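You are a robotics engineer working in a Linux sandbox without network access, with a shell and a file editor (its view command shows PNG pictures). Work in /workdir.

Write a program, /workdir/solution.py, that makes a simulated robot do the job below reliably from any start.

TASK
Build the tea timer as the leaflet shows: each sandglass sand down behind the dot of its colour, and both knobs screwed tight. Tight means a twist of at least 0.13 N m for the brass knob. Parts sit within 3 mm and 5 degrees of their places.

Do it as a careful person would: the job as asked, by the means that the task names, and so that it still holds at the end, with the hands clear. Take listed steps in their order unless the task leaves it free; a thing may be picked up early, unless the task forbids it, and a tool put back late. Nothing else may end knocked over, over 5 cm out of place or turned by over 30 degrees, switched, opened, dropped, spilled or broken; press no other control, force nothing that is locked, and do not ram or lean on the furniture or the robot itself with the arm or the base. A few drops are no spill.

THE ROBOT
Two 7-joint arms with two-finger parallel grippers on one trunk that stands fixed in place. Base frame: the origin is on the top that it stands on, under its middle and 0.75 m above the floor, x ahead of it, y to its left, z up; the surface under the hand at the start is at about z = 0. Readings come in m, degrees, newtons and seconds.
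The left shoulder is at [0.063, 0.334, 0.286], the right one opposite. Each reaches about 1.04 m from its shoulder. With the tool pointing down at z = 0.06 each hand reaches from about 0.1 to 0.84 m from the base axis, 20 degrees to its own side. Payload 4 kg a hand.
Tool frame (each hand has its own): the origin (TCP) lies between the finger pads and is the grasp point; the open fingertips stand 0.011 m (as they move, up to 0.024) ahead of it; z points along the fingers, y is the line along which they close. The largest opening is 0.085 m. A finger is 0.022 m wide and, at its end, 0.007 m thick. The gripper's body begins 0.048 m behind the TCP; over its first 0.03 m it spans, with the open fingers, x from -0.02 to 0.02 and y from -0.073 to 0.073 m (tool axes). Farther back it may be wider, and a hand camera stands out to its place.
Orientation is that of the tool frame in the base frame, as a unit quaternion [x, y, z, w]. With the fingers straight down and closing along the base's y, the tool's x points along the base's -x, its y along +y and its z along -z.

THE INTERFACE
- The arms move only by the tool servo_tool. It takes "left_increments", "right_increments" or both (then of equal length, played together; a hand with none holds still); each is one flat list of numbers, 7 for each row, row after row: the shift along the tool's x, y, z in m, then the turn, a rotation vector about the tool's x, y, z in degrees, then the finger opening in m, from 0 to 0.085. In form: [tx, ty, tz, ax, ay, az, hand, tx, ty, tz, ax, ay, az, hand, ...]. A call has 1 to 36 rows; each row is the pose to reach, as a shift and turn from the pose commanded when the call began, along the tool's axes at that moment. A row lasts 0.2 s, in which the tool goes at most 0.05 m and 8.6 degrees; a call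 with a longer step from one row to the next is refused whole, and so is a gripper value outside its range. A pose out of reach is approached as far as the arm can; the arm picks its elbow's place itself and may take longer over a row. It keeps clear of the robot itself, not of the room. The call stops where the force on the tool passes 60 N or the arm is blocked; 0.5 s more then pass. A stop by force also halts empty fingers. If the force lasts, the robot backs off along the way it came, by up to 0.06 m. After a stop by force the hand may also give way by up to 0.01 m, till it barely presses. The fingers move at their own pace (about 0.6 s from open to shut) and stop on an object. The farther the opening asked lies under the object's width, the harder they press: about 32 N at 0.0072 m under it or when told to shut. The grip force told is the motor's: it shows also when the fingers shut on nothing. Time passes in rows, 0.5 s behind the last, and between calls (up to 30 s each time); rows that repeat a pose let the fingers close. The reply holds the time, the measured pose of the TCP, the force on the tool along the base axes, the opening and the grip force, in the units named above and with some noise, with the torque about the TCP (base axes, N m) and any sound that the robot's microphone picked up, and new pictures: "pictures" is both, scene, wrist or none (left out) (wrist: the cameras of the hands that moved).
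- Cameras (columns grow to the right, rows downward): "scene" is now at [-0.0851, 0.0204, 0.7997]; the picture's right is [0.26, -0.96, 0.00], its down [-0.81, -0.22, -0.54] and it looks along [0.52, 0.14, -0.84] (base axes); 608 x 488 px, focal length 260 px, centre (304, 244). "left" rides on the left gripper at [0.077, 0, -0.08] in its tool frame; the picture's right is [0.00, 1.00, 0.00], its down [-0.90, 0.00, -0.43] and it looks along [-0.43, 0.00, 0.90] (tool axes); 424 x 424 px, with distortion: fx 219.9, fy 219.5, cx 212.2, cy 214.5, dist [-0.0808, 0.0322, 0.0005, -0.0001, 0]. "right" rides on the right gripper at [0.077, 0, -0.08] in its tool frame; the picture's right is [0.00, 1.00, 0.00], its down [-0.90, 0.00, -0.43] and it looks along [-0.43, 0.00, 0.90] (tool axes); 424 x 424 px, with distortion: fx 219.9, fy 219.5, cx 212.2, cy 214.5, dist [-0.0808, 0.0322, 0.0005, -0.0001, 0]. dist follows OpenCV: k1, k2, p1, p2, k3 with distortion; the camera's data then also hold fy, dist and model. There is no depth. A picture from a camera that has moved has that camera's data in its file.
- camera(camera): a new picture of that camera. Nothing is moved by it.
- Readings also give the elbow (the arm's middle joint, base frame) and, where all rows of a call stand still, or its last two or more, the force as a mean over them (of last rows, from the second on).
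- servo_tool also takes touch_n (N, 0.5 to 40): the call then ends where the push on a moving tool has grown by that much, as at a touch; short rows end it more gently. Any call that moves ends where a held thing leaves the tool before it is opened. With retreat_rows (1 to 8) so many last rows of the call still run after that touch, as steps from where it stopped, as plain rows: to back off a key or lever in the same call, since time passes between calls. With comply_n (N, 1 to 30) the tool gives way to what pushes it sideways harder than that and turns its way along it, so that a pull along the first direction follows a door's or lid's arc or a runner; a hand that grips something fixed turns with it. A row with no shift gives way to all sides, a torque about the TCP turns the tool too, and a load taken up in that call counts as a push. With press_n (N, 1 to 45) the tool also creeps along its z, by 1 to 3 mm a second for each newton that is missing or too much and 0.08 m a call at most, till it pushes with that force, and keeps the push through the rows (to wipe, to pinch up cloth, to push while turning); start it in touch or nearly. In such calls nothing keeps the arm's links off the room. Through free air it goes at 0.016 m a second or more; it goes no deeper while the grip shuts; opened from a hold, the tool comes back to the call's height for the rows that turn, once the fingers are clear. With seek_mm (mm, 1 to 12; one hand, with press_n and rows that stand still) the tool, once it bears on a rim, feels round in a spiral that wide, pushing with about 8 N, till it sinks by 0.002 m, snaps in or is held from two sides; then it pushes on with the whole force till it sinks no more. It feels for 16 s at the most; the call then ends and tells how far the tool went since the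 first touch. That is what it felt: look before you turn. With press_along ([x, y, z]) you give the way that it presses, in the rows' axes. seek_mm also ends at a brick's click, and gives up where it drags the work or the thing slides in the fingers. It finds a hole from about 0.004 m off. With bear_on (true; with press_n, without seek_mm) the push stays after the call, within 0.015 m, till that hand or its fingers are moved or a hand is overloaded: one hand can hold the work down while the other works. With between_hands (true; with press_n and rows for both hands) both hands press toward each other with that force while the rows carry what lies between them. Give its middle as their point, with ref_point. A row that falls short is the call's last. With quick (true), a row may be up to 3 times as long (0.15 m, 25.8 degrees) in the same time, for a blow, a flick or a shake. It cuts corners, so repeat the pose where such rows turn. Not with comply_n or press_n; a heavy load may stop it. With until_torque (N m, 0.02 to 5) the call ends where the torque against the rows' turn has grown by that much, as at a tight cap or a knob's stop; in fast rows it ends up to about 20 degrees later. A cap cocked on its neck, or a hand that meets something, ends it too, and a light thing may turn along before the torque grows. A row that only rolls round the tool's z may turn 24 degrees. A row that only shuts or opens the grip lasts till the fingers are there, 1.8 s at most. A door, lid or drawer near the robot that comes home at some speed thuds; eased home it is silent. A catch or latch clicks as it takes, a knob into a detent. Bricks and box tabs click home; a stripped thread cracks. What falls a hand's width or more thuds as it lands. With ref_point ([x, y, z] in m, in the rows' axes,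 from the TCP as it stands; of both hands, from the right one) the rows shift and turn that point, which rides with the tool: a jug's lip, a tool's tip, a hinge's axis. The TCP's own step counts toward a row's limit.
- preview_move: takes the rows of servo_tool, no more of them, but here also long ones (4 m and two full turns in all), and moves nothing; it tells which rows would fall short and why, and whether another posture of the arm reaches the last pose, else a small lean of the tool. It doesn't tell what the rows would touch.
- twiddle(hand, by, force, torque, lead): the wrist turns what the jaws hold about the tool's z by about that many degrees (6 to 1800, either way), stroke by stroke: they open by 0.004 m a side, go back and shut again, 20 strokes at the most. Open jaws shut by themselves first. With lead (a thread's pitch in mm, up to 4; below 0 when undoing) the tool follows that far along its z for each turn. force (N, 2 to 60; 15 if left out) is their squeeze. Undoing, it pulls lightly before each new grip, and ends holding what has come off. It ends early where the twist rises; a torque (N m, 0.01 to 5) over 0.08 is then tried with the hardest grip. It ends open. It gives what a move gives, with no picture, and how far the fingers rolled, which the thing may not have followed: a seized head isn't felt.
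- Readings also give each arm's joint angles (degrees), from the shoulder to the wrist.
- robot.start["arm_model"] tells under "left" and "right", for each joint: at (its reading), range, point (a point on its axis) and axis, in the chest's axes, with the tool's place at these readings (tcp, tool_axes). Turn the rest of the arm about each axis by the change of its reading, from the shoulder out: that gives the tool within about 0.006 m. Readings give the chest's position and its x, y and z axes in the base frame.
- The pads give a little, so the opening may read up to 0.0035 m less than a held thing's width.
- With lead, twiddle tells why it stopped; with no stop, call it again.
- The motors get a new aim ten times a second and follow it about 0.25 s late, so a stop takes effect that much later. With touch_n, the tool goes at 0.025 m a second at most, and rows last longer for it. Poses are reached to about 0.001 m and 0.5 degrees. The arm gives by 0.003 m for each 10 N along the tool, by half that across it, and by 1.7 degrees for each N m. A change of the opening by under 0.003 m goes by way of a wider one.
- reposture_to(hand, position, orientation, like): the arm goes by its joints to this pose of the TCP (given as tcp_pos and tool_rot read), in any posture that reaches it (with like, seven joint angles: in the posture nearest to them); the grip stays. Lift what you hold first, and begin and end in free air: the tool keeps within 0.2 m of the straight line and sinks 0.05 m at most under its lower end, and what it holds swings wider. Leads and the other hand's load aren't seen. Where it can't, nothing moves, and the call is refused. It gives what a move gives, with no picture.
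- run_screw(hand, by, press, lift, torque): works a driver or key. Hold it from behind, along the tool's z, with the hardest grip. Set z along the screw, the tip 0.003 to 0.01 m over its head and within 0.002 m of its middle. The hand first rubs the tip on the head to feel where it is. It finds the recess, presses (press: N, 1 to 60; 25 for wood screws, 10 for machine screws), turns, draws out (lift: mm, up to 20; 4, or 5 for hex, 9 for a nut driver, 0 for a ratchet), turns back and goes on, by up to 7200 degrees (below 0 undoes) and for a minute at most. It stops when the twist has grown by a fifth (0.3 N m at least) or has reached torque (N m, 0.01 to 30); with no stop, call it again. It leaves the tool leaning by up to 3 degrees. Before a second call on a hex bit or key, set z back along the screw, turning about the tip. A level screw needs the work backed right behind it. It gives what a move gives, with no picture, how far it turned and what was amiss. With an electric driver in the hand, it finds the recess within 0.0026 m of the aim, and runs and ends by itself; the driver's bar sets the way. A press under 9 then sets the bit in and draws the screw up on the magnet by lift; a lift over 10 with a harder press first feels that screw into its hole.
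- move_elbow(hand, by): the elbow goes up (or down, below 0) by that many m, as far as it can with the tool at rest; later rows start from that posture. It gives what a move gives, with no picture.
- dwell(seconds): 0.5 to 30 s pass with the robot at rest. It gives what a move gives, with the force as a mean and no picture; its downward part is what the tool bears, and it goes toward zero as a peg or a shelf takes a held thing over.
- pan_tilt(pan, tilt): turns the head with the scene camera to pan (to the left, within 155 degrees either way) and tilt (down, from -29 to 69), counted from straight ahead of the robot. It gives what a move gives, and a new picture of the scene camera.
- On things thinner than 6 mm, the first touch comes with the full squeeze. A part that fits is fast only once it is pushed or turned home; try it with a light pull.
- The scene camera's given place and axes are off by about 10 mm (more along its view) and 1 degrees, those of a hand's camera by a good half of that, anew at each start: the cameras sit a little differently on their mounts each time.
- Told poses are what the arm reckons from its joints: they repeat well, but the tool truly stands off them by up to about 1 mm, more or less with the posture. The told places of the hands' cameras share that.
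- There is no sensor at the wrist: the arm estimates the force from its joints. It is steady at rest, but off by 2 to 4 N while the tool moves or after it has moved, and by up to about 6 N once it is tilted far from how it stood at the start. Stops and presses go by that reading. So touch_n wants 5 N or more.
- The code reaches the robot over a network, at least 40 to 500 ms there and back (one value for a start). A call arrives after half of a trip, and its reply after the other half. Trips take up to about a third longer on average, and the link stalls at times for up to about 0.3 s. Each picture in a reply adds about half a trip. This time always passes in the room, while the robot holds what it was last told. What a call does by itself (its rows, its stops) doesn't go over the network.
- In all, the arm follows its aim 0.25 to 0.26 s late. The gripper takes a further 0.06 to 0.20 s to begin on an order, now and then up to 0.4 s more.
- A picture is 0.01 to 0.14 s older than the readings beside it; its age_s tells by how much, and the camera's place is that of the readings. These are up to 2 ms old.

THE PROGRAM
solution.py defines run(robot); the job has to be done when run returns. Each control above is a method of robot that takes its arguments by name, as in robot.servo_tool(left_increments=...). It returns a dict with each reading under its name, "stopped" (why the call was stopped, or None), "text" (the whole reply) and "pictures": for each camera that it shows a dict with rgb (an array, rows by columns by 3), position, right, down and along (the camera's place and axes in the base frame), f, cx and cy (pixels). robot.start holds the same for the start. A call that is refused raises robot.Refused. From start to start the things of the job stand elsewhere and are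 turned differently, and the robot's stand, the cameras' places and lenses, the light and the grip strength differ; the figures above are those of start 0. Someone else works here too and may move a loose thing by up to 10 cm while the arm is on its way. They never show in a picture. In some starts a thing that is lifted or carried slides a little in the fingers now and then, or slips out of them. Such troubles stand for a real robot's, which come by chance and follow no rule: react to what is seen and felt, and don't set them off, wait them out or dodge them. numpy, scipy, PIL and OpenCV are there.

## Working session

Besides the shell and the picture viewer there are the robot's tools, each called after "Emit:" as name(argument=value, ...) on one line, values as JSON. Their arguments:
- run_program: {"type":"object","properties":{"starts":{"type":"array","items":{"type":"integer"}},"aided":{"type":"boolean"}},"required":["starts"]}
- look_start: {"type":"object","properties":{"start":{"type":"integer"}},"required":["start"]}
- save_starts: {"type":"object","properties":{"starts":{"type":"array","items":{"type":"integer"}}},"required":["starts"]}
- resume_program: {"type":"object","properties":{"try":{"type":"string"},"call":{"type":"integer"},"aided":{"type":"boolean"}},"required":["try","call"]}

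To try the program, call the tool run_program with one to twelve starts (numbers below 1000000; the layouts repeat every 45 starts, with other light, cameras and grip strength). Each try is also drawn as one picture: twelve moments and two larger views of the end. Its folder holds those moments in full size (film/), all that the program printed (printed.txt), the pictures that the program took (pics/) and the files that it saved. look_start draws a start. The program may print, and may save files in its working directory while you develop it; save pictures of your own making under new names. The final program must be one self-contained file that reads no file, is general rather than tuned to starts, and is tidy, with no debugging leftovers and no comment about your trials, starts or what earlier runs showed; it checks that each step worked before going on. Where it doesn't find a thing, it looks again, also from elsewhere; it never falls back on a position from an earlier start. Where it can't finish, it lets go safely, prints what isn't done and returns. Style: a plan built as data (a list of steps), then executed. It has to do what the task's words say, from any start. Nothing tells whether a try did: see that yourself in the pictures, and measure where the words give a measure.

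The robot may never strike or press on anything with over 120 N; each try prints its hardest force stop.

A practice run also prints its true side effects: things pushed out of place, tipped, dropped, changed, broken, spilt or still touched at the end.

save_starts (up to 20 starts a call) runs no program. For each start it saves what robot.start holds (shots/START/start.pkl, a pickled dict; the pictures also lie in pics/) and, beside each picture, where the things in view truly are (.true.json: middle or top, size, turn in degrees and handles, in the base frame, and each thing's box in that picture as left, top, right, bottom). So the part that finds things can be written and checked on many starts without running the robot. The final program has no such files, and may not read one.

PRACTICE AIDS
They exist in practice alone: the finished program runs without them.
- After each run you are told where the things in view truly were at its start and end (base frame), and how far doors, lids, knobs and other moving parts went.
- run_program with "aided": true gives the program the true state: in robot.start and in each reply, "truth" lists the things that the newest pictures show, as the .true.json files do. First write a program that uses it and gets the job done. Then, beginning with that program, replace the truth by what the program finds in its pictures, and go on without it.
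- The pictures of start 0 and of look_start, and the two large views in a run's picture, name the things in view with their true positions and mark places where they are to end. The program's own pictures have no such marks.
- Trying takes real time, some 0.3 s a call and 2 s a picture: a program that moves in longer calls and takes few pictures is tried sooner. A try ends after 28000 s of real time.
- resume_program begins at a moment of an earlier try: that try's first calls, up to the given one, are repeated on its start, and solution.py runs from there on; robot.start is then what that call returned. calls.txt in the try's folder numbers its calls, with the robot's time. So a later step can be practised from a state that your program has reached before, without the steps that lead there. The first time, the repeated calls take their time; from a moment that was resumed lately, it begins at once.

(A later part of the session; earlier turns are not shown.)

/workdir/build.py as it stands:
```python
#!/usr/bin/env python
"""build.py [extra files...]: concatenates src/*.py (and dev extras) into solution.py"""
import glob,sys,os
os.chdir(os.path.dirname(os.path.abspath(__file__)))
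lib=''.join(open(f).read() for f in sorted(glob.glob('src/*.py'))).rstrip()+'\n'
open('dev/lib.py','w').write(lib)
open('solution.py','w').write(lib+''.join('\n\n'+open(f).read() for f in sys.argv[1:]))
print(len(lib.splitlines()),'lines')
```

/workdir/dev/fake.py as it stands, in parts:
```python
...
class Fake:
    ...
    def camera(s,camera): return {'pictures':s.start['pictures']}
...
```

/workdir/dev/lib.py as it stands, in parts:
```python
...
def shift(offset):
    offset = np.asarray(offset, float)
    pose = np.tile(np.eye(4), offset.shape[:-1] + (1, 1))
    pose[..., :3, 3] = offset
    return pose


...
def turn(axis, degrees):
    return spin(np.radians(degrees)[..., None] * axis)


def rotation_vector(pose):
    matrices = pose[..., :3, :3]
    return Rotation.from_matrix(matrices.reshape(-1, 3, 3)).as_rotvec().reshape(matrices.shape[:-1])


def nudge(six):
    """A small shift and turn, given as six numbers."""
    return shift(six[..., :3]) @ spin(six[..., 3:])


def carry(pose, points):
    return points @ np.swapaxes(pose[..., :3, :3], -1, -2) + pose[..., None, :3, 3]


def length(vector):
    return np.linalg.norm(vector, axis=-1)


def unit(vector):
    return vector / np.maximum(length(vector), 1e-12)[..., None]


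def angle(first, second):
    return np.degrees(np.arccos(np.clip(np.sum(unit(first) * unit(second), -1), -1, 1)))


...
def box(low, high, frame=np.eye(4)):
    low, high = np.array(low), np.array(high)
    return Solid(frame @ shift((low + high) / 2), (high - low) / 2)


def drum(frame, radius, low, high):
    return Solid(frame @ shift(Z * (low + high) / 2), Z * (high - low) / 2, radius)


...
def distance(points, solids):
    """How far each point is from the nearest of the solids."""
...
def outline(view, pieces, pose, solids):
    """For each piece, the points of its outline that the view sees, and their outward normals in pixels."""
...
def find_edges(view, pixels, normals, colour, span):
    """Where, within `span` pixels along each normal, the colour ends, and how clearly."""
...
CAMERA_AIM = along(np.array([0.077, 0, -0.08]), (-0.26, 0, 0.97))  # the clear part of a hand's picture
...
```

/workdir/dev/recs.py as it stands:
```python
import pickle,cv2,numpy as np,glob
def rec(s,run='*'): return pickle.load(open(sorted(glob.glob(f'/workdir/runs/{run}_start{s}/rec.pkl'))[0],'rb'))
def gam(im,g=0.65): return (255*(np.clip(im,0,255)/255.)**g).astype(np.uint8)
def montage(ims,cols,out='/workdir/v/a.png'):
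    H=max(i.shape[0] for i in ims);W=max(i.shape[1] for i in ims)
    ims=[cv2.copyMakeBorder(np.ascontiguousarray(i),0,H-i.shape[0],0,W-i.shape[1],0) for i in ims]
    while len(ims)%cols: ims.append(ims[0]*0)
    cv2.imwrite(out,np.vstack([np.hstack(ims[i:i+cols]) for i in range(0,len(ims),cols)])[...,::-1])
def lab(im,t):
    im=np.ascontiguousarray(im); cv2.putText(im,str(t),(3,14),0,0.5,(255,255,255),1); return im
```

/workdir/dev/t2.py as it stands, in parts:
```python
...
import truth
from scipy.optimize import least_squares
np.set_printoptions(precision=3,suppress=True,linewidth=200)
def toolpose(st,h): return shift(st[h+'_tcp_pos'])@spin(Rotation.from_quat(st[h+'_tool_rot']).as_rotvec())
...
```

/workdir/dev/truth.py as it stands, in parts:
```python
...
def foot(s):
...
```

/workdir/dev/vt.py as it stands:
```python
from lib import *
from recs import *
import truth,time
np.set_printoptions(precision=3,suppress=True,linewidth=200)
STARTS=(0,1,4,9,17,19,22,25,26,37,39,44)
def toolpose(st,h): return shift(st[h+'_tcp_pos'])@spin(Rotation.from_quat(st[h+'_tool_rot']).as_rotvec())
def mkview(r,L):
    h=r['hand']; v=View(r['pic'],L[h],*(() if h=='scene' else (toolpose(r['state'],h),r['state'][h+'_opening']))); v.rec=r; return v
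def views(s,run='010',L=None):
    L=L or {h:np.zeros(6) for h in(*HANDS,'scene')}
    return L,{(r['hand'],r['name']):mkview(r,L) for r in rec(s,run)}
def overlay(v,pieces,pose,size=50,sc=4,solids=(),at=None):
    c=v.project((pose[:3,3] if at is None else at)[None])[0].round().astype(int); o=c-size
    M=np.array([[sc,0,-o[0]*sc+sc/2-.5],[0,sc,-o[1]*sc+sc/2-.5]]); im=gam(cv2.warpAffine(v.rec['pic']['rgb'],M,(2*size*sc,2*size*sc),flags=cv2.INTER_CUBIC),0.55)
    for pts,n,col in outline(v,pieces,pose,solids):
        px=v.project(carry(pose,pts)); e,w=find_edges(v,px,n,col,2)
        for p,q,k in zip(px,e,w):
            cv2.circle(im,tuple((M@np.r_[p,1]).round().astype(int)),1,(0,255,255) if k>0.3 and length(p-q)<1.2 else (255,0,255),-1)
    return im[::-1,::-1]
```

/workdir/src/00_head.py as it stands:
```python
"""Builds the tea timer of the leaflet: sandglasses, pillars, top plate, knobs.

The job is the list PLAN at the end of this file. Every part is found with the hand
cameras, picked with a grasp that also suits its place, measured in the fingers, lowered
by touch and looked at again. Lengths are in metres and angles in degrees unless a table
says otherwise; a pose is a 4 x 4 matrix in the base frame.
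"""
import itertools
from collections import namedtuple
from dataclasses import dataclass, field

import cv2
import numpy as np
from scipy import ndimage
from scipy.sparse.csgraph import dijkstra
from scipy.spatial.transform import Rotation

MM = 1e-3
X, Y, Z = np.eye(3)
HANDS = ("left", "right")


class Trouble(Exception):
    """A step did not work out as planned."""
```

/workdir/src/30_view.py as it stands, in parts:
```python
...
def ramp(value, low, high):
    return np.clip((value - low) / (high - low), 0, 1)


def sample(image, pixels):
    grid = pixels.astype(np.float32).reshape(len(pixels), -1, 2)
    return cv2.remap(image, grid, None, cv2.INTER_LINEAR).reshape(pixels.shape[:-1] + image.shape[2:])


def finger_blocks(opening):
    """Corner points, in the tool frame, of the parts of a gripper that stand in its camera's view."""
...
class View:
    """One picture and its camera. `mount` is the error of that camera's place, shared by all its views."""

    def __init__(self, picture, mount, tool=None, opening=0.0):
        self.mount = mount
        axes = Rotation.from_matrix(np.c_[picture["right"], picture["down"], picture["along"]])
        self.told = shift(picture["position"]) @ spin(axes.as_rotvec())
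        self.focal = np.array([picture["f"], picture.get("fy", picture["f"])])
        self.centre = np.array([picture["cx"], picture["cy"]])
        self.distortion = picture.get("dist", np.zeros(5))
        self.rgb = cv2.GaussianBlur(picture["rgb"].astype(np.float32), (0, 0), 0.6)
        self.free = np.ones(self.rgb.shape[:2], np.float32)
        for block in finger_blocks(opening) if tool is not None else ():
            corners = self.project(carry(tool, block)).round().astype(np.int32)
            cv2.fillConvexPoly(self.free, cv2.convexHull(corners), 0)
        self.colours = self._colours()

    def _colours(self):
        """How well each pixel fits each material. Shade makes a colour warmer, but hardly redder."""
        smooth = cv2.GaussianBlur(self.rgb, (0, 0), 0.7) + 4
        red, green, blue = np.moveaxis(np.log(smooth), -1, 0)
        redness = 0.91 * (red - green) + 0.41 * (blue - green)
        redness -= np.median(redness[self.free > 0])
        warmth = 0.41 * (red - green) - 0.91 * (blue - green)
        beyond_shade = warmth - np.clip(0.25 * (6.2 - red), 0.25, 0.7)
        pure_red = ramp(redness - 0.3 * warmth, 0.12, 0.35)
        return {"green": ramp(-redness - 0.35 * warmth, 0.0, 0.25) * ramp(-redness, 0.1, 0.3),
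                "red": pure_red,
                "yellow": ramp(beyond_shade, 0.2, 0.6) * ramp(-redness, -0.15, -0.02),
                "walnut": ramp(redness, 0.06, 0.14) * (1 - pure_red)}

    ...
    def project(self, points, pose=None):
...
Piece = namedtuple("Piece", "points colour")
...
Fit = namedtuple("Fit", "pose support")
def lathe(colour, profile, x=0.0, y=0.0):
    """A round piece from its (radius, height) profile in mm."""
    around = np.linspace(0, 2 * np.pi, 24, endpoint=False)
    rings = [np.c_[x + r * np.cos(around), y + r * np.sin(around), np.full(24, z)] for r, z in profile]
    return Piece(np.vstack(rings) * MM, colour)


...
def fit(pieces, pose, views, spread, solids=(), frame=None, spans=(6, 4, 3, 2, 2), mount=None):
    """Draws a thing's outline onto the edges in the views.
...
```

View /workdir/v/a.png

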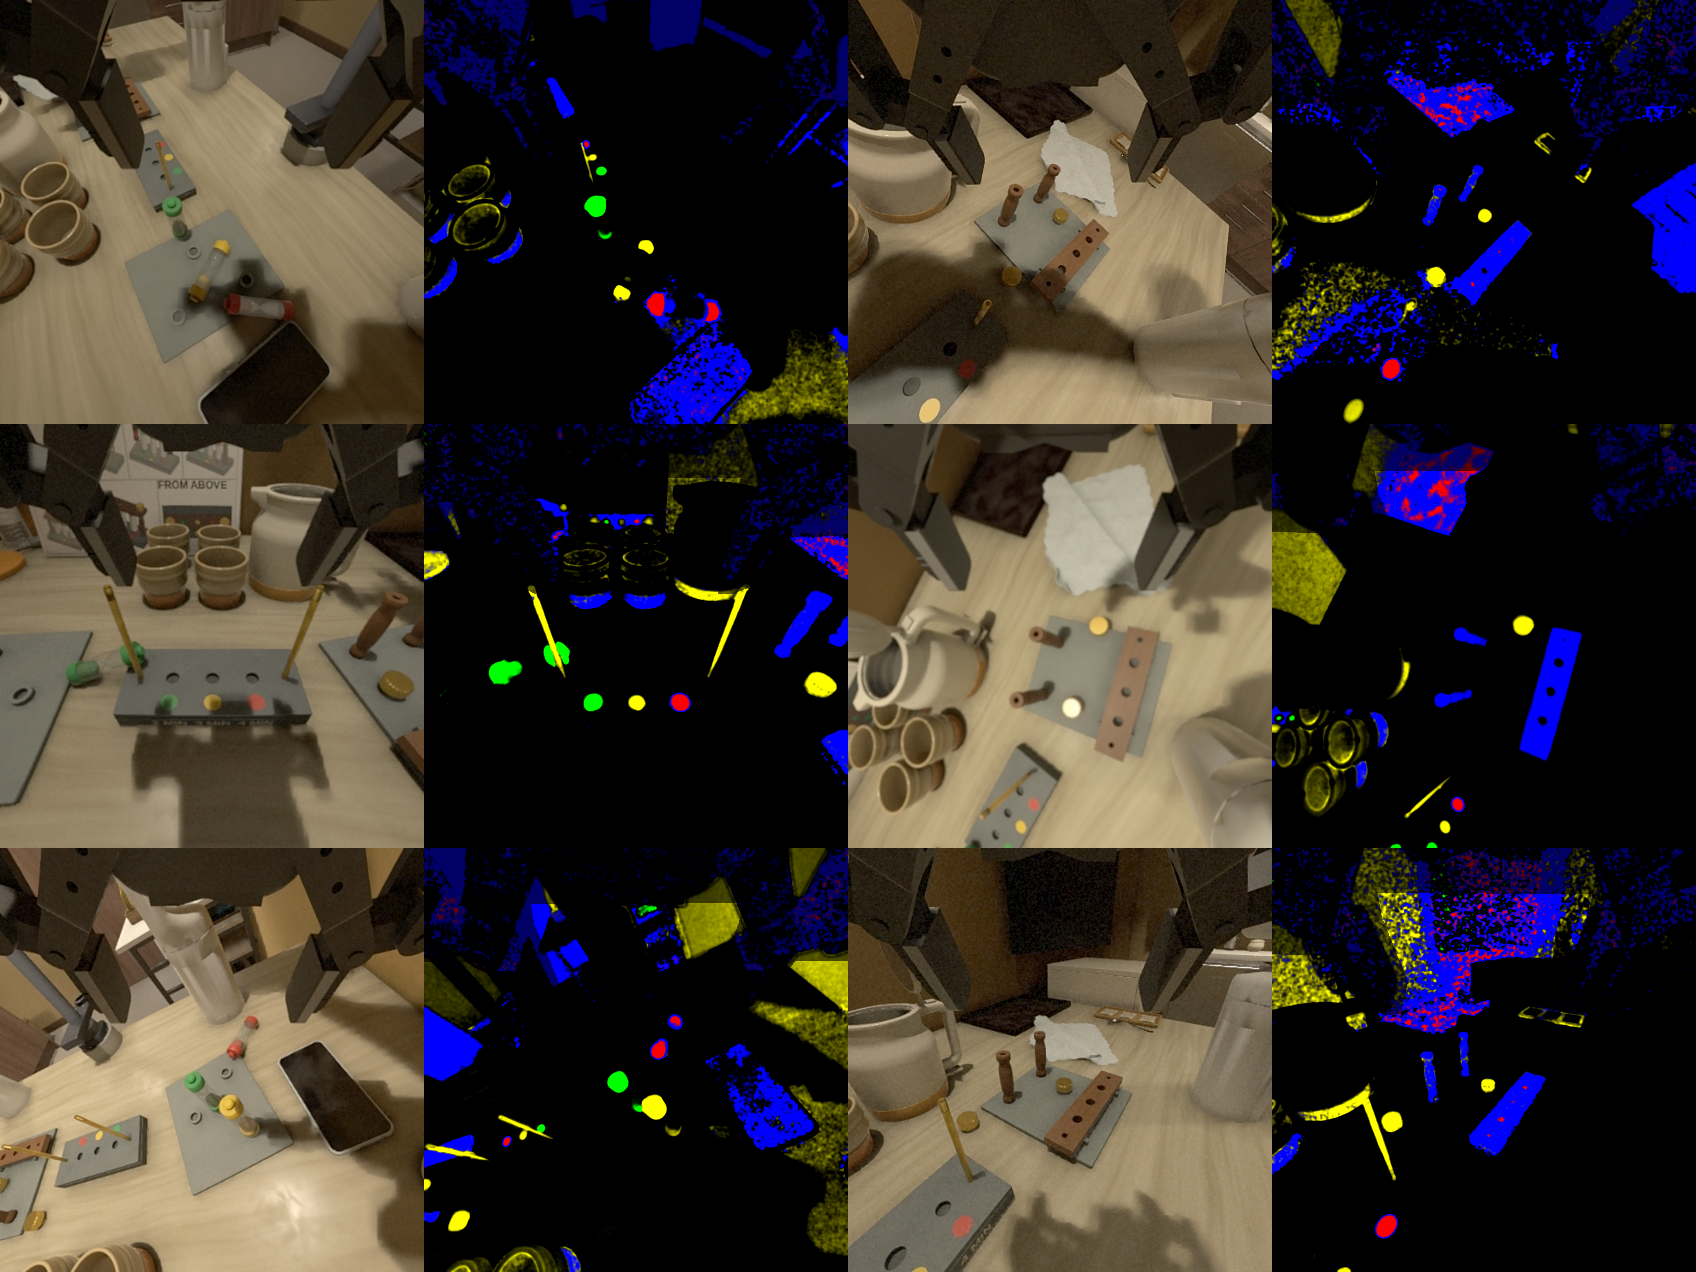

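```bash
cd /workdir/src && python - <<'E'
s=open('30_view.py').read()
s=s.replace('''        beyond_shade = warmth - np.clip(0.25 * (6.2 - red), 0.25, 0.7)
''','''        shade = 1 - ramp(red, np.log(22), np.log(130))
''')
s=s.replace('''"yellow": ramp(beyond_shade, 0.2, 0.6) * ramp(-redness, -0.15, -0.02),''','''"yellow": ramp(warmth - 0.55 * shade, 0.45, 0.8) * ramp(-redness, -0.15, -0.02),''')
s=s.replace('''"walnut": ramp(redness, 0.06, 0.14) * (1 - pure_red)}''','''"walnut": ramp(redness - 0.07 * shade, 0.05, 0.12) * (1 - pure_red)}''')
s=s.replace('''        self.mount = mount
''','''        self.mount, self.tool, self.opening = mount, tool, opening
''')
s=s.replace('''        self.free = np.ones(self.rgb.shape[:2], np.float32)
        for block in finger_blocks(opening) if tool is not None else ():
            corners = self.project(carry(tool, block)).round().astype(np.int32)
            cv2.fillConvexPoly(self.free, cv2.convexHull(corners), 0)
        self.colours = self._colours()
''','''        self.mask_fingers()
        self.colours = self._colours()

    def mask_fingers(self):
        self.free = np.ones(self.rgb.shape[:2], np.float32)
        for block in finger_blocks(self.opening):
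            corners = self.project(carry(self.tool, block)).round().astype(np.int32)
            cv2.fillConvexPoly(self.free, cv2.convexHull(corners), 0)
''')
s=s.replace("def __init__(self, picture, mount, tool=None, opening=0.0):","def __init__(self, picture, mount, tool, opening):")
s=s.replace('"""One picture and its camera.','"""One picture of a hand camera.')
s=s.replace('picture.get("fy", picture["f"])','picture["fy"]').replace('picture.get("dist", np.zeros(5))','picture["dist"]')
open('30_view.py','w').write(s)
s=open('00_head.py').read()
s=s.replace("from scipy.sparse","from scipy.optimize import least_squares\nfrom scipy.sparse")
open('00_head.py','w').write(s)
E
cat > 40_parts.py <<'E'
# ---------------------------------------------------------------- the parts

GLASS_COLOURS = ("green", "yellow", "red")
FOOT_TOP, ROD_TOP = 0.024, 0.131
SOCKET_Y, ROD_Y = (0.04, 0.0, -0.04), (0.072, -0.072)
DOTS = np.array([(-0.027, y, FOOT_TOP) for y in SOCKET_Y])


def foot_pieces(colours):
    dots = [lathe(colour, [(8.25, z)], x, y) for colour, (x, y, z) in zip(colours, DOTS / MM)]
    rods = [lathe("yellow", profile, 0, y / MM) for y in ROD_Y
            for profile in ([(3, FOOT_TOP / MM), (3, 120)], [(2.5, 120), (2.5, ROD_TOP / MM)])]
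    return dots + rods


def both_ends(colour, *profiles):
    return [lathe(colour, [(r, side * z) for r, z in profile]) for profile in profiles for side in (1, -1)]


def points_mm(xs, ys, zs):
    return np.array(list(itertools.product(xs, ys, zs))) * MM


def leanings(tilts, step=10):
    """Turns that lean a thing's axis by each of the tilts, toward every side."""
    return [turn(Z, bearing) @ turn(Y, tilt) for tilt in tilts for bearing in range(0, 360, step)]


@dataclass
class Kind:
    """The build of a sort of part. Its own frame has the origin in its middle and z up as it is to sit."""
    colour: str
    pieces: list
    solid: Solid
    inside: np.ndarray    # points that show its colour; a search hangs the first on a coloured spot
    beside: np.ndarray    # points around it that do not
    rests: list           # the ways it may be turned when it is found


def sandglass(colour):
    tube = lathe(None, [(11, -30.5), (11, 30.5)])
    return Kind(colour, both_ends(colour, [(12, 30.5), (12, 42.5)], [(5.7, 42.5), (5.7, 48)]) + [tube],
                drum(np.eye(4), 0.012, -0.048, 0.048),
                inside=points_mm((0, 6, -6), (0, 6, -6), (37, -37)),
                beside=np.vstack([points_mm((-16, 16), (-16, 16), (-37, 0, 37)), points_mm([0], [0], (-60, 0, 60))]),
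                rests=[np.eye(4)] + leanings((68, 79, 90, 101, 112)))


PILLAR = Kind("walnut", both_ends("walnut", [(10, 31.5), (10, 42.5)]) + [lathe("walnut", [(8, -31.5), (10, -8), (10, 8), (8, 31.5)])],
              drum(np.eye(4), 0.01, -0.0425, 0.0425),
              inside=points_mm([0], [0], (0, 12, -12, 24, -24, 36, -36)),
              beside=np.vstack([points_mm((-14, 14), (-14, 14), (-30, 0, 30)), points_mm((-4, 4), (-4, 4), (-54, 54))]),
              rests=[np.eye(4)] + leanings((70, 80, 90)))
PLATE = Kind("walnut", [Piece(points_mm((-20, 20), (-87, 87), (-5.5, 5.5)), "walnut")],
             box((-0.02, -0.087, -0.0055), (0.02, 0.087, 0.0055)),
             inside=points_mm((0, 13, -13), (0, 20, -20, 56, -56, 80, -80), [0]),
             beside=np.vstack([points_mm((-29, 29), (-70, 0, 70), [0]), points_mm((-12, 0, 12), (-96, 96), [0])]),
             rests=[turn(Z, bearing) @ turn(X, tilt) for bearing in range(-90, 90, 5) for tilt in (-8, 0, 8)])
KNOB = Kind("yellow", [lathe("yellow", [(13.5, -3.5), (13.5, 9.5)]), lathe("yellow", [(8, -9.5), (8, -3.5)])],
            drum(np.eye(4), 0.0135, -0.0095, 0.0095),
            inside=points_mm((0, 7, -7), (0, 7, -7), (2, 6)),
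            beside=np.vstack([points_mm((-17, 17), (-17, 17), [3]), points_mm((-6, 6), (-6, 6), (-19, 19))]),
            rests=[np.eye(4), turn(X, 180)] + leanings([90], 45))


def lowest(kind, poses):
    return carry(poses, np.vstack([piece.points for piece in kind.pieces])[::3])[..., 2].min(-1)


E
cat > 45_find.py <<'E'
# ---------------------------------------------------------------- finding things

def lattice(low, high, cell):
    return np.stack(np.meshgrid(*[np.arange(a, b + 1e-9, cell) for a, b in zip(low, high)], indexing="ij"), -1)


def spot_foot(view, centre, span):
    """The best row of three dots on the foot's level: its score, the foot's pose and the dots' colours."""
    cell = 0.002
    grid = lattice((*(centre[:2] - span), FOOT_TOP), (*(centre[:2] + span), FOOT_TOP), cell)[:, :, 0]
    pixels = view.project(grid)
    radius = np.hypot(*np.mgrid[-8:9, -8:9])
    core, ring = radius <= 3, np.abs(radius - 7) <= 1
    blobs = {colour: cv2.filter2D(sample(view.colours[colour] * view.free, pixels), -1, core / core.sum() - ring / ring.sum())
             for colour in GLASS_COLOURS}
    best = (0.0, None, None)
    for bearing, colours in itertools.product(range(-80, 81, 4), itertools.permutations(GLASS_COLOURS)):
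        facing = turn(Z, bearing)
        steps = np.round(carry(facing, DOTS - DOTS[1])[:, :2] / cell).astype(int)
        three = np.stack([np.roll(blobs[colour], -step, (0, 1)) for colour, step in zip(colours, steps)])
        score = 0.7 * three.min(0) + 0.3 * three.mean(0)
        if score.max() > best[0]:
            best = (score.max(), shift(grid.reshape(-1, 3)[np.argmax(score)]) @ facing @ shift(-DOTS[1]), colours)
    return best


def calibrate(views, foot, colours):
    """Finds how a camera sits on its mount from its views of the foot, and with that the foot's pose."""
    mount = views[0].mount
    spots = [(view, *spot_foot(view, foot[:3, 3], 0.12)) for view in views]
    seen = [(view, view.project(carry(pose, DOTS))) for view, score, pose, order in spots if score > 0.35 and order == colours]
    if len(seen) < 3:
        return Fit(foot, 0.0)

    def placed(values):
        return foot @ shift((values[6] * MM, values[7] * MM, 0)) @ turn(Z, values[8])

    def misfit(values):
        mount[:] = values[:6] * np.repeat([0.006, 0.008], 3)
        return np.concatenate([(view.project(carry(placed(values), DOTS)) - pixels).ravel() for view, pixels in seen] + [values[:6]])

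    values = least_squares(misfit, np.zeros(9), loss="soft_l1").x
    misfit(values)
    for view in views:
        view.mask_fingers()
    return fit(foot_pieces(colours), placed(values), views, (5, 5, 0.5, 0.1, 0.1, 3), mount=mount)


def search(kind, views, low, high, solids):
    """Fits of a part to the spots between two corners that show its colour in the views, the best first."""
    cell = 0.004
    grid = lattice(low, high, cell).astype(np.float32)
    total, count = 0.0, 0.0
    for view in views:
        pixels = view.project(grid)
        both = sample(np.dstack([np.log(view.colours[kind.colour] + 0.2) * view.free, view.free]), pixels)
        total, count = total + both[..., 0], count + both[..., 1]
    volume = (np.exp(total / np.maximum(count, 1e-6)) - 0.2) * (count > 1.9)
    smooth = ndimage.gaussian_filter(volume, 1.2)
    peaks = (smooth > 0.25) & (smooth > 0.9 * ndimage.maximum_filter(smooth, 5))
    seeds = grid[peaks][distance(grid[peaks], solids) > 0.004]
    if not len(seeds):
        return []
    seeds = seeds[::len(seeds) * len(kind.rests) // 60000 + 1]
    rests = np.array(kind.rests) @ shift(-kind.inside[0])
    poses = (shift(seeds)[:, None] @ rests)[np.abs(seeds[:, 2:] + lowest(kind, rests) - 0.012) < 0.022]

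    def shown(points):
        return ndimage.map_coordinates(volume, np.moveaxis((carry(poses, points) - low) / cell, -1, 0), order=1).mean(-1)

    score = shown(kind.inside) - shown(kind.beside)
    fits = []
    while len(fits) < 8 and len(score) and score.max() > 0.2:
        pose = poses[np.argmax(score)]
        fits.append(fit(kind.pieces, pose, views, (8, 8, 8, 15, 15, 15), solids))
        alike = np.abs(carry(poses, kind.beside[[0, -1]]) - carry(pose, kind.beside[[0, -1]])).max((1, 2)) < 0.013
        score[alike] = 0
    return sorted(fits, key=lambda found: -found.support)


E
cd .. && python build.py && cd dev && sed -i "s/return L,{(r\['hand'\],r\['name'\]):mkview(r,L) for r in rec(s,run)}/return L,{(r['hand'],r['name']):mkview(r,L) for r in rec(s,run) if r['hand']!='scene'}/" vt.py && cat >> vt.py <<'E'
def calibrated(s,say=False):
    L,V=views(s); F=truth.foot(s); feet={}
    b=max((spot_foot(V[h,'first0'],np.array([0.28,0]),0.25) for h in HANDS),key=lambda b:b[0])
    for h in HANDS:
        f=calibrate([v for k,v in V.items() if k[0]==h and k[1][:4]=='foot'],b[1],b[2]); feet[h]=f.pose
        if say: print(s,h,round(b[0],2),(L[h][:3]*1000).round(1),np.degrees(L[h][3:]).round(2),((f.pose[:3,3]-F)*1000).round(1),np.degrees(rotation_vector(f.pose))[2].round(2),round(f.support,2))
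    for v in V.values(): v.mask_fingers()
    return L,V,feet,b[2]
E
time python - <<'E'
from vt import *
ims=[]
for s in STARTS:
    L,V,feet,col=calibrated(s,True)
    if s in(4,25):
        for k in(('left','foot0'),('left','foot2'),('right','foot1')): ims.append(overlay(V[k],foot_pieces(col),feet[k[0]],140,2,at=feet[k[0]][:3,3]+0.05*Z))
montage(ims,3)
E
```

```text
748 lines
0 left 0.97 [-2.4 -0.1  2.5] [ 0.68 -0.06 -0.2 ] [ 0.4 -0.2  0.2] -0.52 0.81
0 right 0.97 [-6.5  5.6 -6.3] [0.18 0.17 0.19] [-1.1 -1.1 -0.1] -0.1 0.84
1 left 0.98 [-0.9  6.1 -3. ] [ 0.2  -0.3   0.42] [-1.3  0.1  0.6] -0.41 0.89
1 right 0.98 [-2.9  2.6  7.1] [ 0.34  0.09 -0.21] [ 0.1  0.4 -0.3] -0.44 0.84
4 left 0.96 [  7.5  -3.8 -15.1] [0.31 0.54 0.22] [ 0.4 -0.2  0.2] -0.41 0.85
4 right 0.96 [-5.  -0.7 -2. ] [ 0.28  0.7  -0.15] [-1.4 -0.6 -0. ] -0.34 0.85
9 left 0.94 [2.  0.6 6.4] [0.1  0.16 0.32] [ 0.3 -0.1 -0. ] 0.18 0.82
9 right 0.94 [-4.1  2.2 10.4] [ 0.03 -0.41  0.31] [-0.7  0.2 -0.5] 0.0 0.86
17 left 0.98 [3.8 0.  1.2] [ 0.03 -0.35  0.13] [0.4 0.4 0.1] -0.05 0.79
17 right 0.98 [-3.7  4.4  3.5] [0.53 0.06 0.12] [ 0.6  0.8 -0.1] -0.13 0.79
19 left 0.93 [ 0.6  0.5 -2.4] [0.4  0.12 0.  ] [-1.1 -0.1  0.4] -0.5 0.86
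19 right 0.93 [-2.7  0.4  3.7] [0.82 0.59 0.41] [ 0.3 -0.3 -0.2] 0.04 0.77
22 left 0.96 [-0.4  2.4 -2.3] [ 0.42 -0.32  0.58] [-0.4 -1.1  0.1] -0.39 0.86
22 right 0.96 [ 0.3 -4.5  5.9] [ 0.45 -0.07 -0.54] [-0.6  0.2 -0.2] 0.0 0.83
25 left 0.99 [ 9.5  5.5 14.1] [0.05 0.88 0.08] [-1.8 -0.   0.2] -0.33 0.85
25 right 0.99 [ -2.5   9.3 -12.3] [-0.29  0.44  1.09] [-0.2 -0.1 -0.4] -0.21 0.88
26 left 0.92 [4.3 5.4 0.9] [-0.   -0.16 -0.18] [-1.2 -1.   0.2] -0.65 0.78
26 right 0.92 [-1.6 -2.3 -5.9] [0.89 0.56 0.73] [-0.7 -0.3 -0.3] -0.22 0.78
37 left 0.97 [-6.3 -1.3  4.2] [ 0.25 -0.08  0.11] [-0.8  0.3 -0. ] 0.26 0.76
37 right 0.97 [-1.3  1.6 -2.1] [0.26 0.02 0.6 ] [ 0.6 -0.  -0.4] -0.05 0.87
39 left 0.98 [-1.6  1.4 -1.2] [0.07 0.24 0.37] [-0.2 -0.6 -0. ] -0.16 0.91
39 right 0.98 [-0.4 -0.  -7.6] [ 0.41  0.08 -0.25] [ 0.1  0.8 -0.4] 0.13 0.83
44 left 0.93 [-0.6  4.6 -9.4] [ 0.54 -0.11  0.18] [-0.6  0.3 -0.1] 0.38 0.72
44 right 0.93 [-4.1  6.1 -7.2] [0.3  0.18 0.24] [ 0.8 -0.5 -0.2] -0.1 0.79
real	0m15.069s
user	0m14.354s
sys	0m0.664s
```

View /workdir/v/a.png

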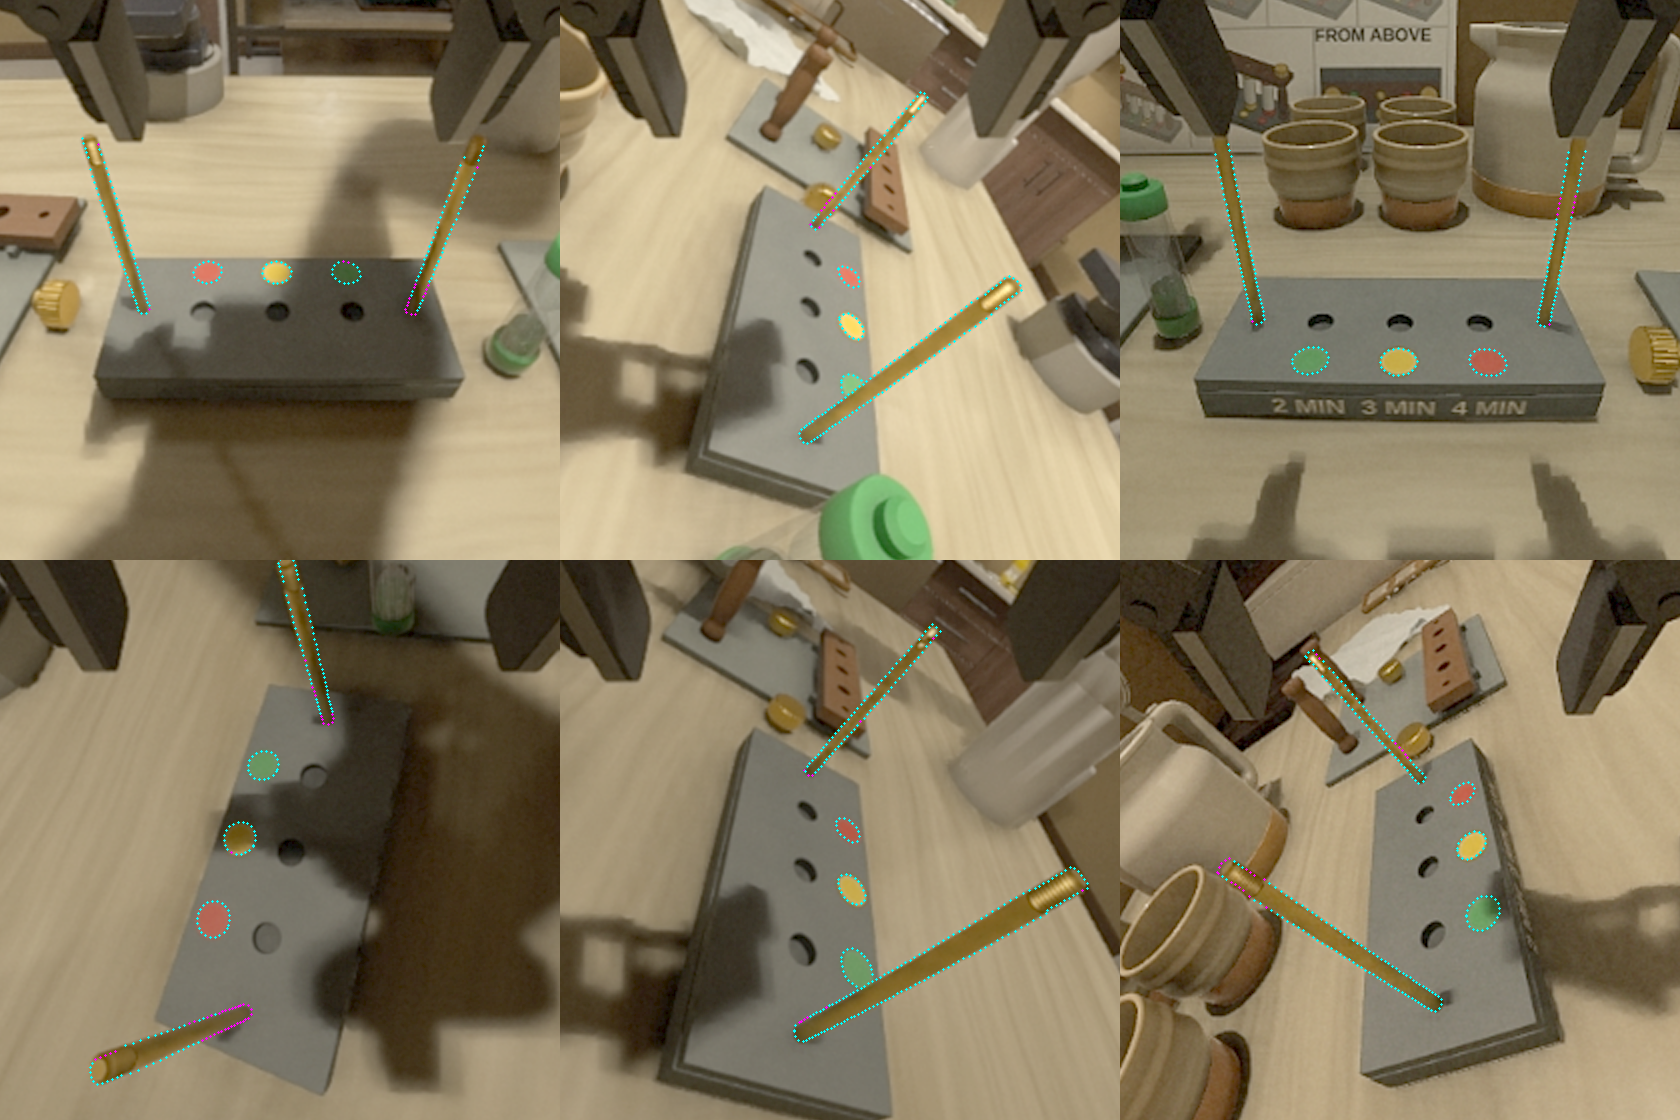

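```bash
cd /workdir/dev && cat > t4.py <<'E'
from vt import *
names='dotx doty dotz dotr rody rodr thrr top shoulder'.split()
def deform(P,k):
    Q=P.copy(); dot=P[:,0]<-0.01; rod=~dot; yc=np.where(dot,np.round(P[:,1]/.04)*.04,np.sign(P[:,1])*.072); xc=np.where(dot,-.027,0)
    rad=unit(np.c_[P[:,0]-xc,P[:,1]-yc,0*xc]); thr=rod&(P[:,2]>0.1199)&(np.hypot(P[:,0],P[:,1]-yc)<0.0027)
    d=[dot[:,None]*X,dot[:,None]*Y*(yc/.04)[:,None],dot[:,None]*Z,dot[:,None]*rad,rod[:,None]*Y*np.sign(yc)[:,None],(rod&~thr)[:,None]*rad,thr[:,None]*rad,(P[:,2]>0.1309)[:,None]*Z,(np.abs(P[:,2]-.12)<1e-4)[:,None]*Z][k]
    return Q+d*1e-4
H=np.zeros((9,9));g=np.zeros(9)
for s in STARTS:
    L,V,feet,col=calibrated(s)
    for h in HANDS:
        vs=[v for k,v in V.items() if k[0]==h and k[1][:4]=='foot']; T=feet[h]; A=[];b=[];W=[]
        sc=np.r_[5e-3,5e-3,1e-3,.001,.001,.05,[6e-3]*3,[.01]*3]
        for i,v in enumerate(vs):
            for P,n,c in outline(v,foot_pieces(col),T,()):
                px=v.project(carry(T,P)); e,w=find_edges(v,px,n,c,2); r=((e-px)*n).sum(1); row=np.zeros((len(P),9+12+24))
                for k in range(9): row[:,k]=((v.project(carry(T,deform(P,k)))-px)*n).sum(1)*10
                for k in range(12):
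                    x=np.eye(12)[k]*sc*1e-3; row[:,9+k]=((v.project(carry(T@nudge(x[:6]),P),v.pose@nudge(x[6:]))-px)*n).sum(1)*1e3
                for k in range(6):
                    x=np.eye(6)[k]*(4e-4 if k<3 else 1e-3)*1e-3; row[:,21+6*i+k]=((v.project(carry(T,P),v.pose@nudge(x))-px)*n).sum(1)*1e3
                A.append(row);b.append(r);W.append(w/(1+(r/.8)**2)**2)
        A=np.vstack(A);b=np.concatenate(b);W=np.concatenate(W); N=A.T*W@A; N[9:,9:]+=np.eye(36); u=A.T*W@b
        K=N[:9,9:]@np.linalg.inv(N[9:,9:]); H+=N[:9,:9]-K@N[9:,:9]; g+=u[:9]-K@u[9:]
print(dict(zip(names,np.linalg.solve(H,g).round(2).tolist())),np.sqrt(np.diag(np.linalg.inv(H))))
E
python t4.py
cat > t5.py <<'E'
from vt import *
import sys
KINDS={'red':sandglass('red'),'green':sandglass('green'),'yellow':sandglass('yellow'),'turned':PILLAR,'walnut':PLATE,'brass':KNOB}
def footsolids(T): return [box((-.04,-.09,0),(.04,.09,.024),T)]+[drum(T@shift((0,y,0)),.003,0,.131) for y in ROD_Y]
ims=[]
for s in (map(int,sys.argv[1:]) if sys.argv[1:] else STARTS):
    L,V,feet,col=calibrated(s); o=[]
    for name in sorted({k[1][:-1] for k in V if '_' in k[1]}):
        vs=[v for k,v in V.items() if k[1][:-1]==name]; kn=name[:-2]; kind=KINDS[kn]
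        aim=vs[-1].tool@CAMERA_AIM; c=aim[:3,3]+0.2*aim[:3,2]
        t=min([t for v in vs for t in v.rec['truth'] if t['name'].startswith(kn) and 'board' not in t['name']],key=lambda t:length(t['centre']-c))
        t0=time.time(); fs=search(kind,vs,np.r_[c[:2]-0.14,0],np.r_[c[:2]+0.14,0.13],footsolids(feet['left']))
        good=[f for f in fs if length(f.pose[:3,3]-t['centre'])<0.008]; 
        allt=[u['centre'] for v in vs for u in v.rec['truth'] if u['name']==t['name']]
        bad=[f.support for f in fs if min(length(f.pose[:3,3]-a) for a in allt)>0.008]
        if not good: o.append(f'{kn[:3]} MISS'); continue
        f=good[0]; e=(f.pose[:3,3]-t['centre'])*1000; tl=angle(f.pose[:3,2],Z)
        o.append(f"{kn[:3]} {f.support:.2f}/{max(bad+[0]):.2f} {length(e[:2]):.1f},{e[2]:.1f} {min(tl,180-tl) if kn!='brass' else tl:.0f}/{t['tilt']}")
        if len(sys.argv)>1: ims+=[overlay(v,kind.pieces,f.pose,52,2 if 0 else 3) for v in vs[:2]]
    print(s,' | '.join(o))
if ims: montage(ims,6)
E
time python t5.py
```

```text
{'dotx': -0.09, 'doty': 0.14, 'dotz': -0.28, 'dotr': 0.05, 'rody': 0.23, 'rodr': -0.18, 'thrr': 0.15, 'top': -0.61, 'shoulder': -0.19} [0.152 0.22  0.174 0.048 0.394 0.019 0.025 0.588 0.595]
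0 bra 0.70/0.00 2.6,2.8 90/0 | bra 0.66/0.00 2.2,1.8 103/0 | gre 0.77/0.31 0.6,-0.2 0/0 | red 0.51/0.00 0.7,0.4 1/0 | tur MISS | tur 0.42/0.36 1.1,-0.5 1/0 | wal 0.71/0.00 1.1,-0.7 1/0 | yel MISS
1 bra 0.69/0.00 3.5,2.1 94/0 | bra 0.64/0.00 0.9,-2.6 2/0 | gre 0.84/0.27 2.0,0.6 1/0 | red 0.66/0.30 2.3,-0.4 82/96 | tur MISS | tur MISS | wal 0.78/0.58 1.7,-2.1 1/0 | yel 0.76/0.25 1.7,0.8 0/0
4 bra 0.83/0.00 1.4,-1.8 92/90 | bra 0.68/0.00 2.2,2.4 85/0 | gre 0.74/0.35 0.8,-0.4 2/0 | red 0.78/0.31 0.2,0.2 1/0 | tur 0.49/0.40 0.7,-1.1 1/0 | tur 0.52/0.40 0.4,-1.2 1/0 | wal 0.71/0.53 0.9,-1.2 0/0 | yel 0.80/0.23 0.8,0.0 0/0
9 bra 0.69/0.00 2.8,0.2 72/0 | bra 0.72/0.00 3.0,1.5 89/0 | gre 0.85/0.32 1.0,0.0 0/0 | red 0.81/0.29 0.9,0.9 88/89 | tur MISS | tur MISS | wal 0.76/0.00 0.8,-1.7 0/0 | yel 0.70/0.17 0.4,0.0 1/0
17 bra 0.83/0.85 6.8,-1.9 179/0 | bra 0.87/0.00 1.4,-2.2 5/0 | gre 0.74/0.36 0.3,-0.0 67/68 | red 0.69/0.26 0.8,-0.5 1/0 | tur MISS | tur MISS | wal 0.74/0.50 1.7,-2.6 1/0 | yel 0.76/0.07 1.0,0.2 2/0
19 bra 0.86/0.00 0.7,4.5 176/0 | bra 0.66/0.00 2.4,1.1 109/0 | gre 0.76/0.00 1.0,-0.6 89/90 | red 0.76/0.32 1.4,0.9 89/90 | tur MISS | tur MISS | wal 0.80/0.53 0.8,-0.8 1/0 | yel 0.77/0.07 1.1,0.2 1/0
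22 bra 0.66/0.00 3.4,2.0 91/0 | bra 0.84/0.00 0.9,-1.2 5/6 | gre 0.82/0.00 0.6,-0.5 89/90 | red 0.75/0.39 1.9,-0.8 88/90 | tur MISS | tur 0.48/0.23 0.9,-0.6 1/0 | wal 0.72/0.53 0.5,-1.1 1/0 | yel 0.76/0.27 1.7,-0.0 1/0
25 bra 0.68/0.00 1.9,2.0 106/0 | bra 0.76/0.00 1.6,2.2 85/0 | gre 0.79/0.14 1.1,-0.6 0/0 | red 0.71/0.27 1.3,-0.7 79/100 | tur MISS | tur MISS | wal 0.68/0.36 1.4,-0.9 1/0 | yel 0.73/0.00 1.8,0.9 89/90
26 bra 0.69/0.00 2.9,1.1 85/0 | bra 0.78/0.00 0.6,-1.2 94/90 | gre 0.87/0.31 1.4,0.7 68/69 | red 0.84/0.34 1.3,-0.1 0/0 | tur 0.55/0.38 1.4,-1.1 1/0 | tur 0.43/0.40 0.8,-0.4 1/0 | wal 0.73/0.00 0.7,-1.0 0/0 | yel MISS
37 bra 0.81/0.00 3.0,2.4 126/0 | bra 0.85/0.00 1.2,-3.5 5/0 | gre 0.75/0.30 0.9,-0.4 1/0 | red 0.77/0.38 1.5,-0.4 90/90 | tur 0.47/0.42 1.1,-1.1 1/0 | tur 0.52/0.36 0.3,-0.8 1/0 | wal 0.77/0.54 1.1,-1.2 1/0 | yel 0.76/0.37 1.0,-0.2 90/90
39 bra 0.60/0.00 2.9,0.1 86/0 | bra MISS | gre 0.87/0.00 1.0,-0.7 84/97 | red 0.74/0.24 0.7,-0.2 1/0 | tur 0.59/0.38 1.2,-0.9 1/0 | tur 0.53/0.19 1.1,-0.6 2/0 | wal 0.77/0.52 1.3,-2.1 0/0 | yel 0.77/0.10 0.4,-0.4 1/0
44 bra 0.72/0.00 1.0,1.8 101/0 | bra 0.79/0.00 0.5,-2.1 9/0 | gre 0.73/0.26 0.2,0.8 0/0 | red 0.63/0.00 0.8,0.6 0/0 | tur MISS | tur 0.56/0.44 1.5,-1.2 2/0 | wal 0.72/0.55 0.3,-1.4 1/0 | yel 0.76/0.29 1.0,1.2 82/82
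real	0m52.321s
user	0m51.991s
sys	0m0.529s
```

```bash
cd /workdir/dev && cat > t6.py <<'E'
from vt import *
ims=[]
for s,names in((4,('brass6_','brass7_','turned3_','turned4_')),(26,('brass6_','brass7_','turned3_','yellow2_'))):
    L,V,feet,col=calibrated(s)
    for name in sorted({k[1][:-1] for k in V if '_' in k[1]}):
        if name not in names: continue
        vs=[v for k,v in V.items() if k[1][:-1]==name]; kn=name[:-2]
        aim=vs[-1].tool@CAMERA_AIM; c=aim[:3,3]+0.2*aim[:3,2]
        t=min([t for v in vs for t in v.rec['truth'] if t['name'].startswith(kn) and 'board' not in t['name']],key=lambda t:length(t['centre']-c)); c=np.array(t['centre'])
        print(s,name,t['centre'],t['tilt'],t['yaw'],length(c-aim[:3,3]-0.2*aim[:3,2]))
        for v in vs:
            d=unit(c-v.pose[:3,3]); a=unit(np.cross(d,Z)); b=np.cross(d,a); res=0.00018 if kn=='brass' else 0.0004
            u,w=np.meshgrid((np.arange(280)-139.5)*res,(np.arange(280)-139.5)*res)
            im=gam(cv2.remap(v.rec['pic']['rgb'],v.project(c+u[...,None]*a+w[...,None]*b).astype(np.float32),None,cv2.INTER_CUBIC),0.55)
            ims.append(lab(im,f'{s} {name} {angle(d,-Z):.0f}'))
montage(ims,6)
E
python t6.py
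```

```text
4 brass6_ [0.283, -0.029, 0.014] 90 -4.0 0.00042185670403576314
4 brass7_ [0.281, -0.132, 0.018] 0 138.0 0.0008821937976493069
4 turned3_ [0.336, -0.09, 0.05] 0 -95.0 0.0007941878792005338
4 turned4_ [0.329, -0.174, 0.05] 0 -95.0 0.0005562025071377883
26 brass6_ [0.306, -0.157, 0.018] 0 -140.0 6.500622205746819e-05
26 brass7_ [0.334, -0.332, 0.013] 90 1.0 0.0010205911885394867
26 turned3_ [0.37, -0.185, 0.05] 0 -86.0 0.001066496536050482
26 yellow2_ [0.332, 0.269, 0.057] 0 -89.0 0.0007121920386026017
```

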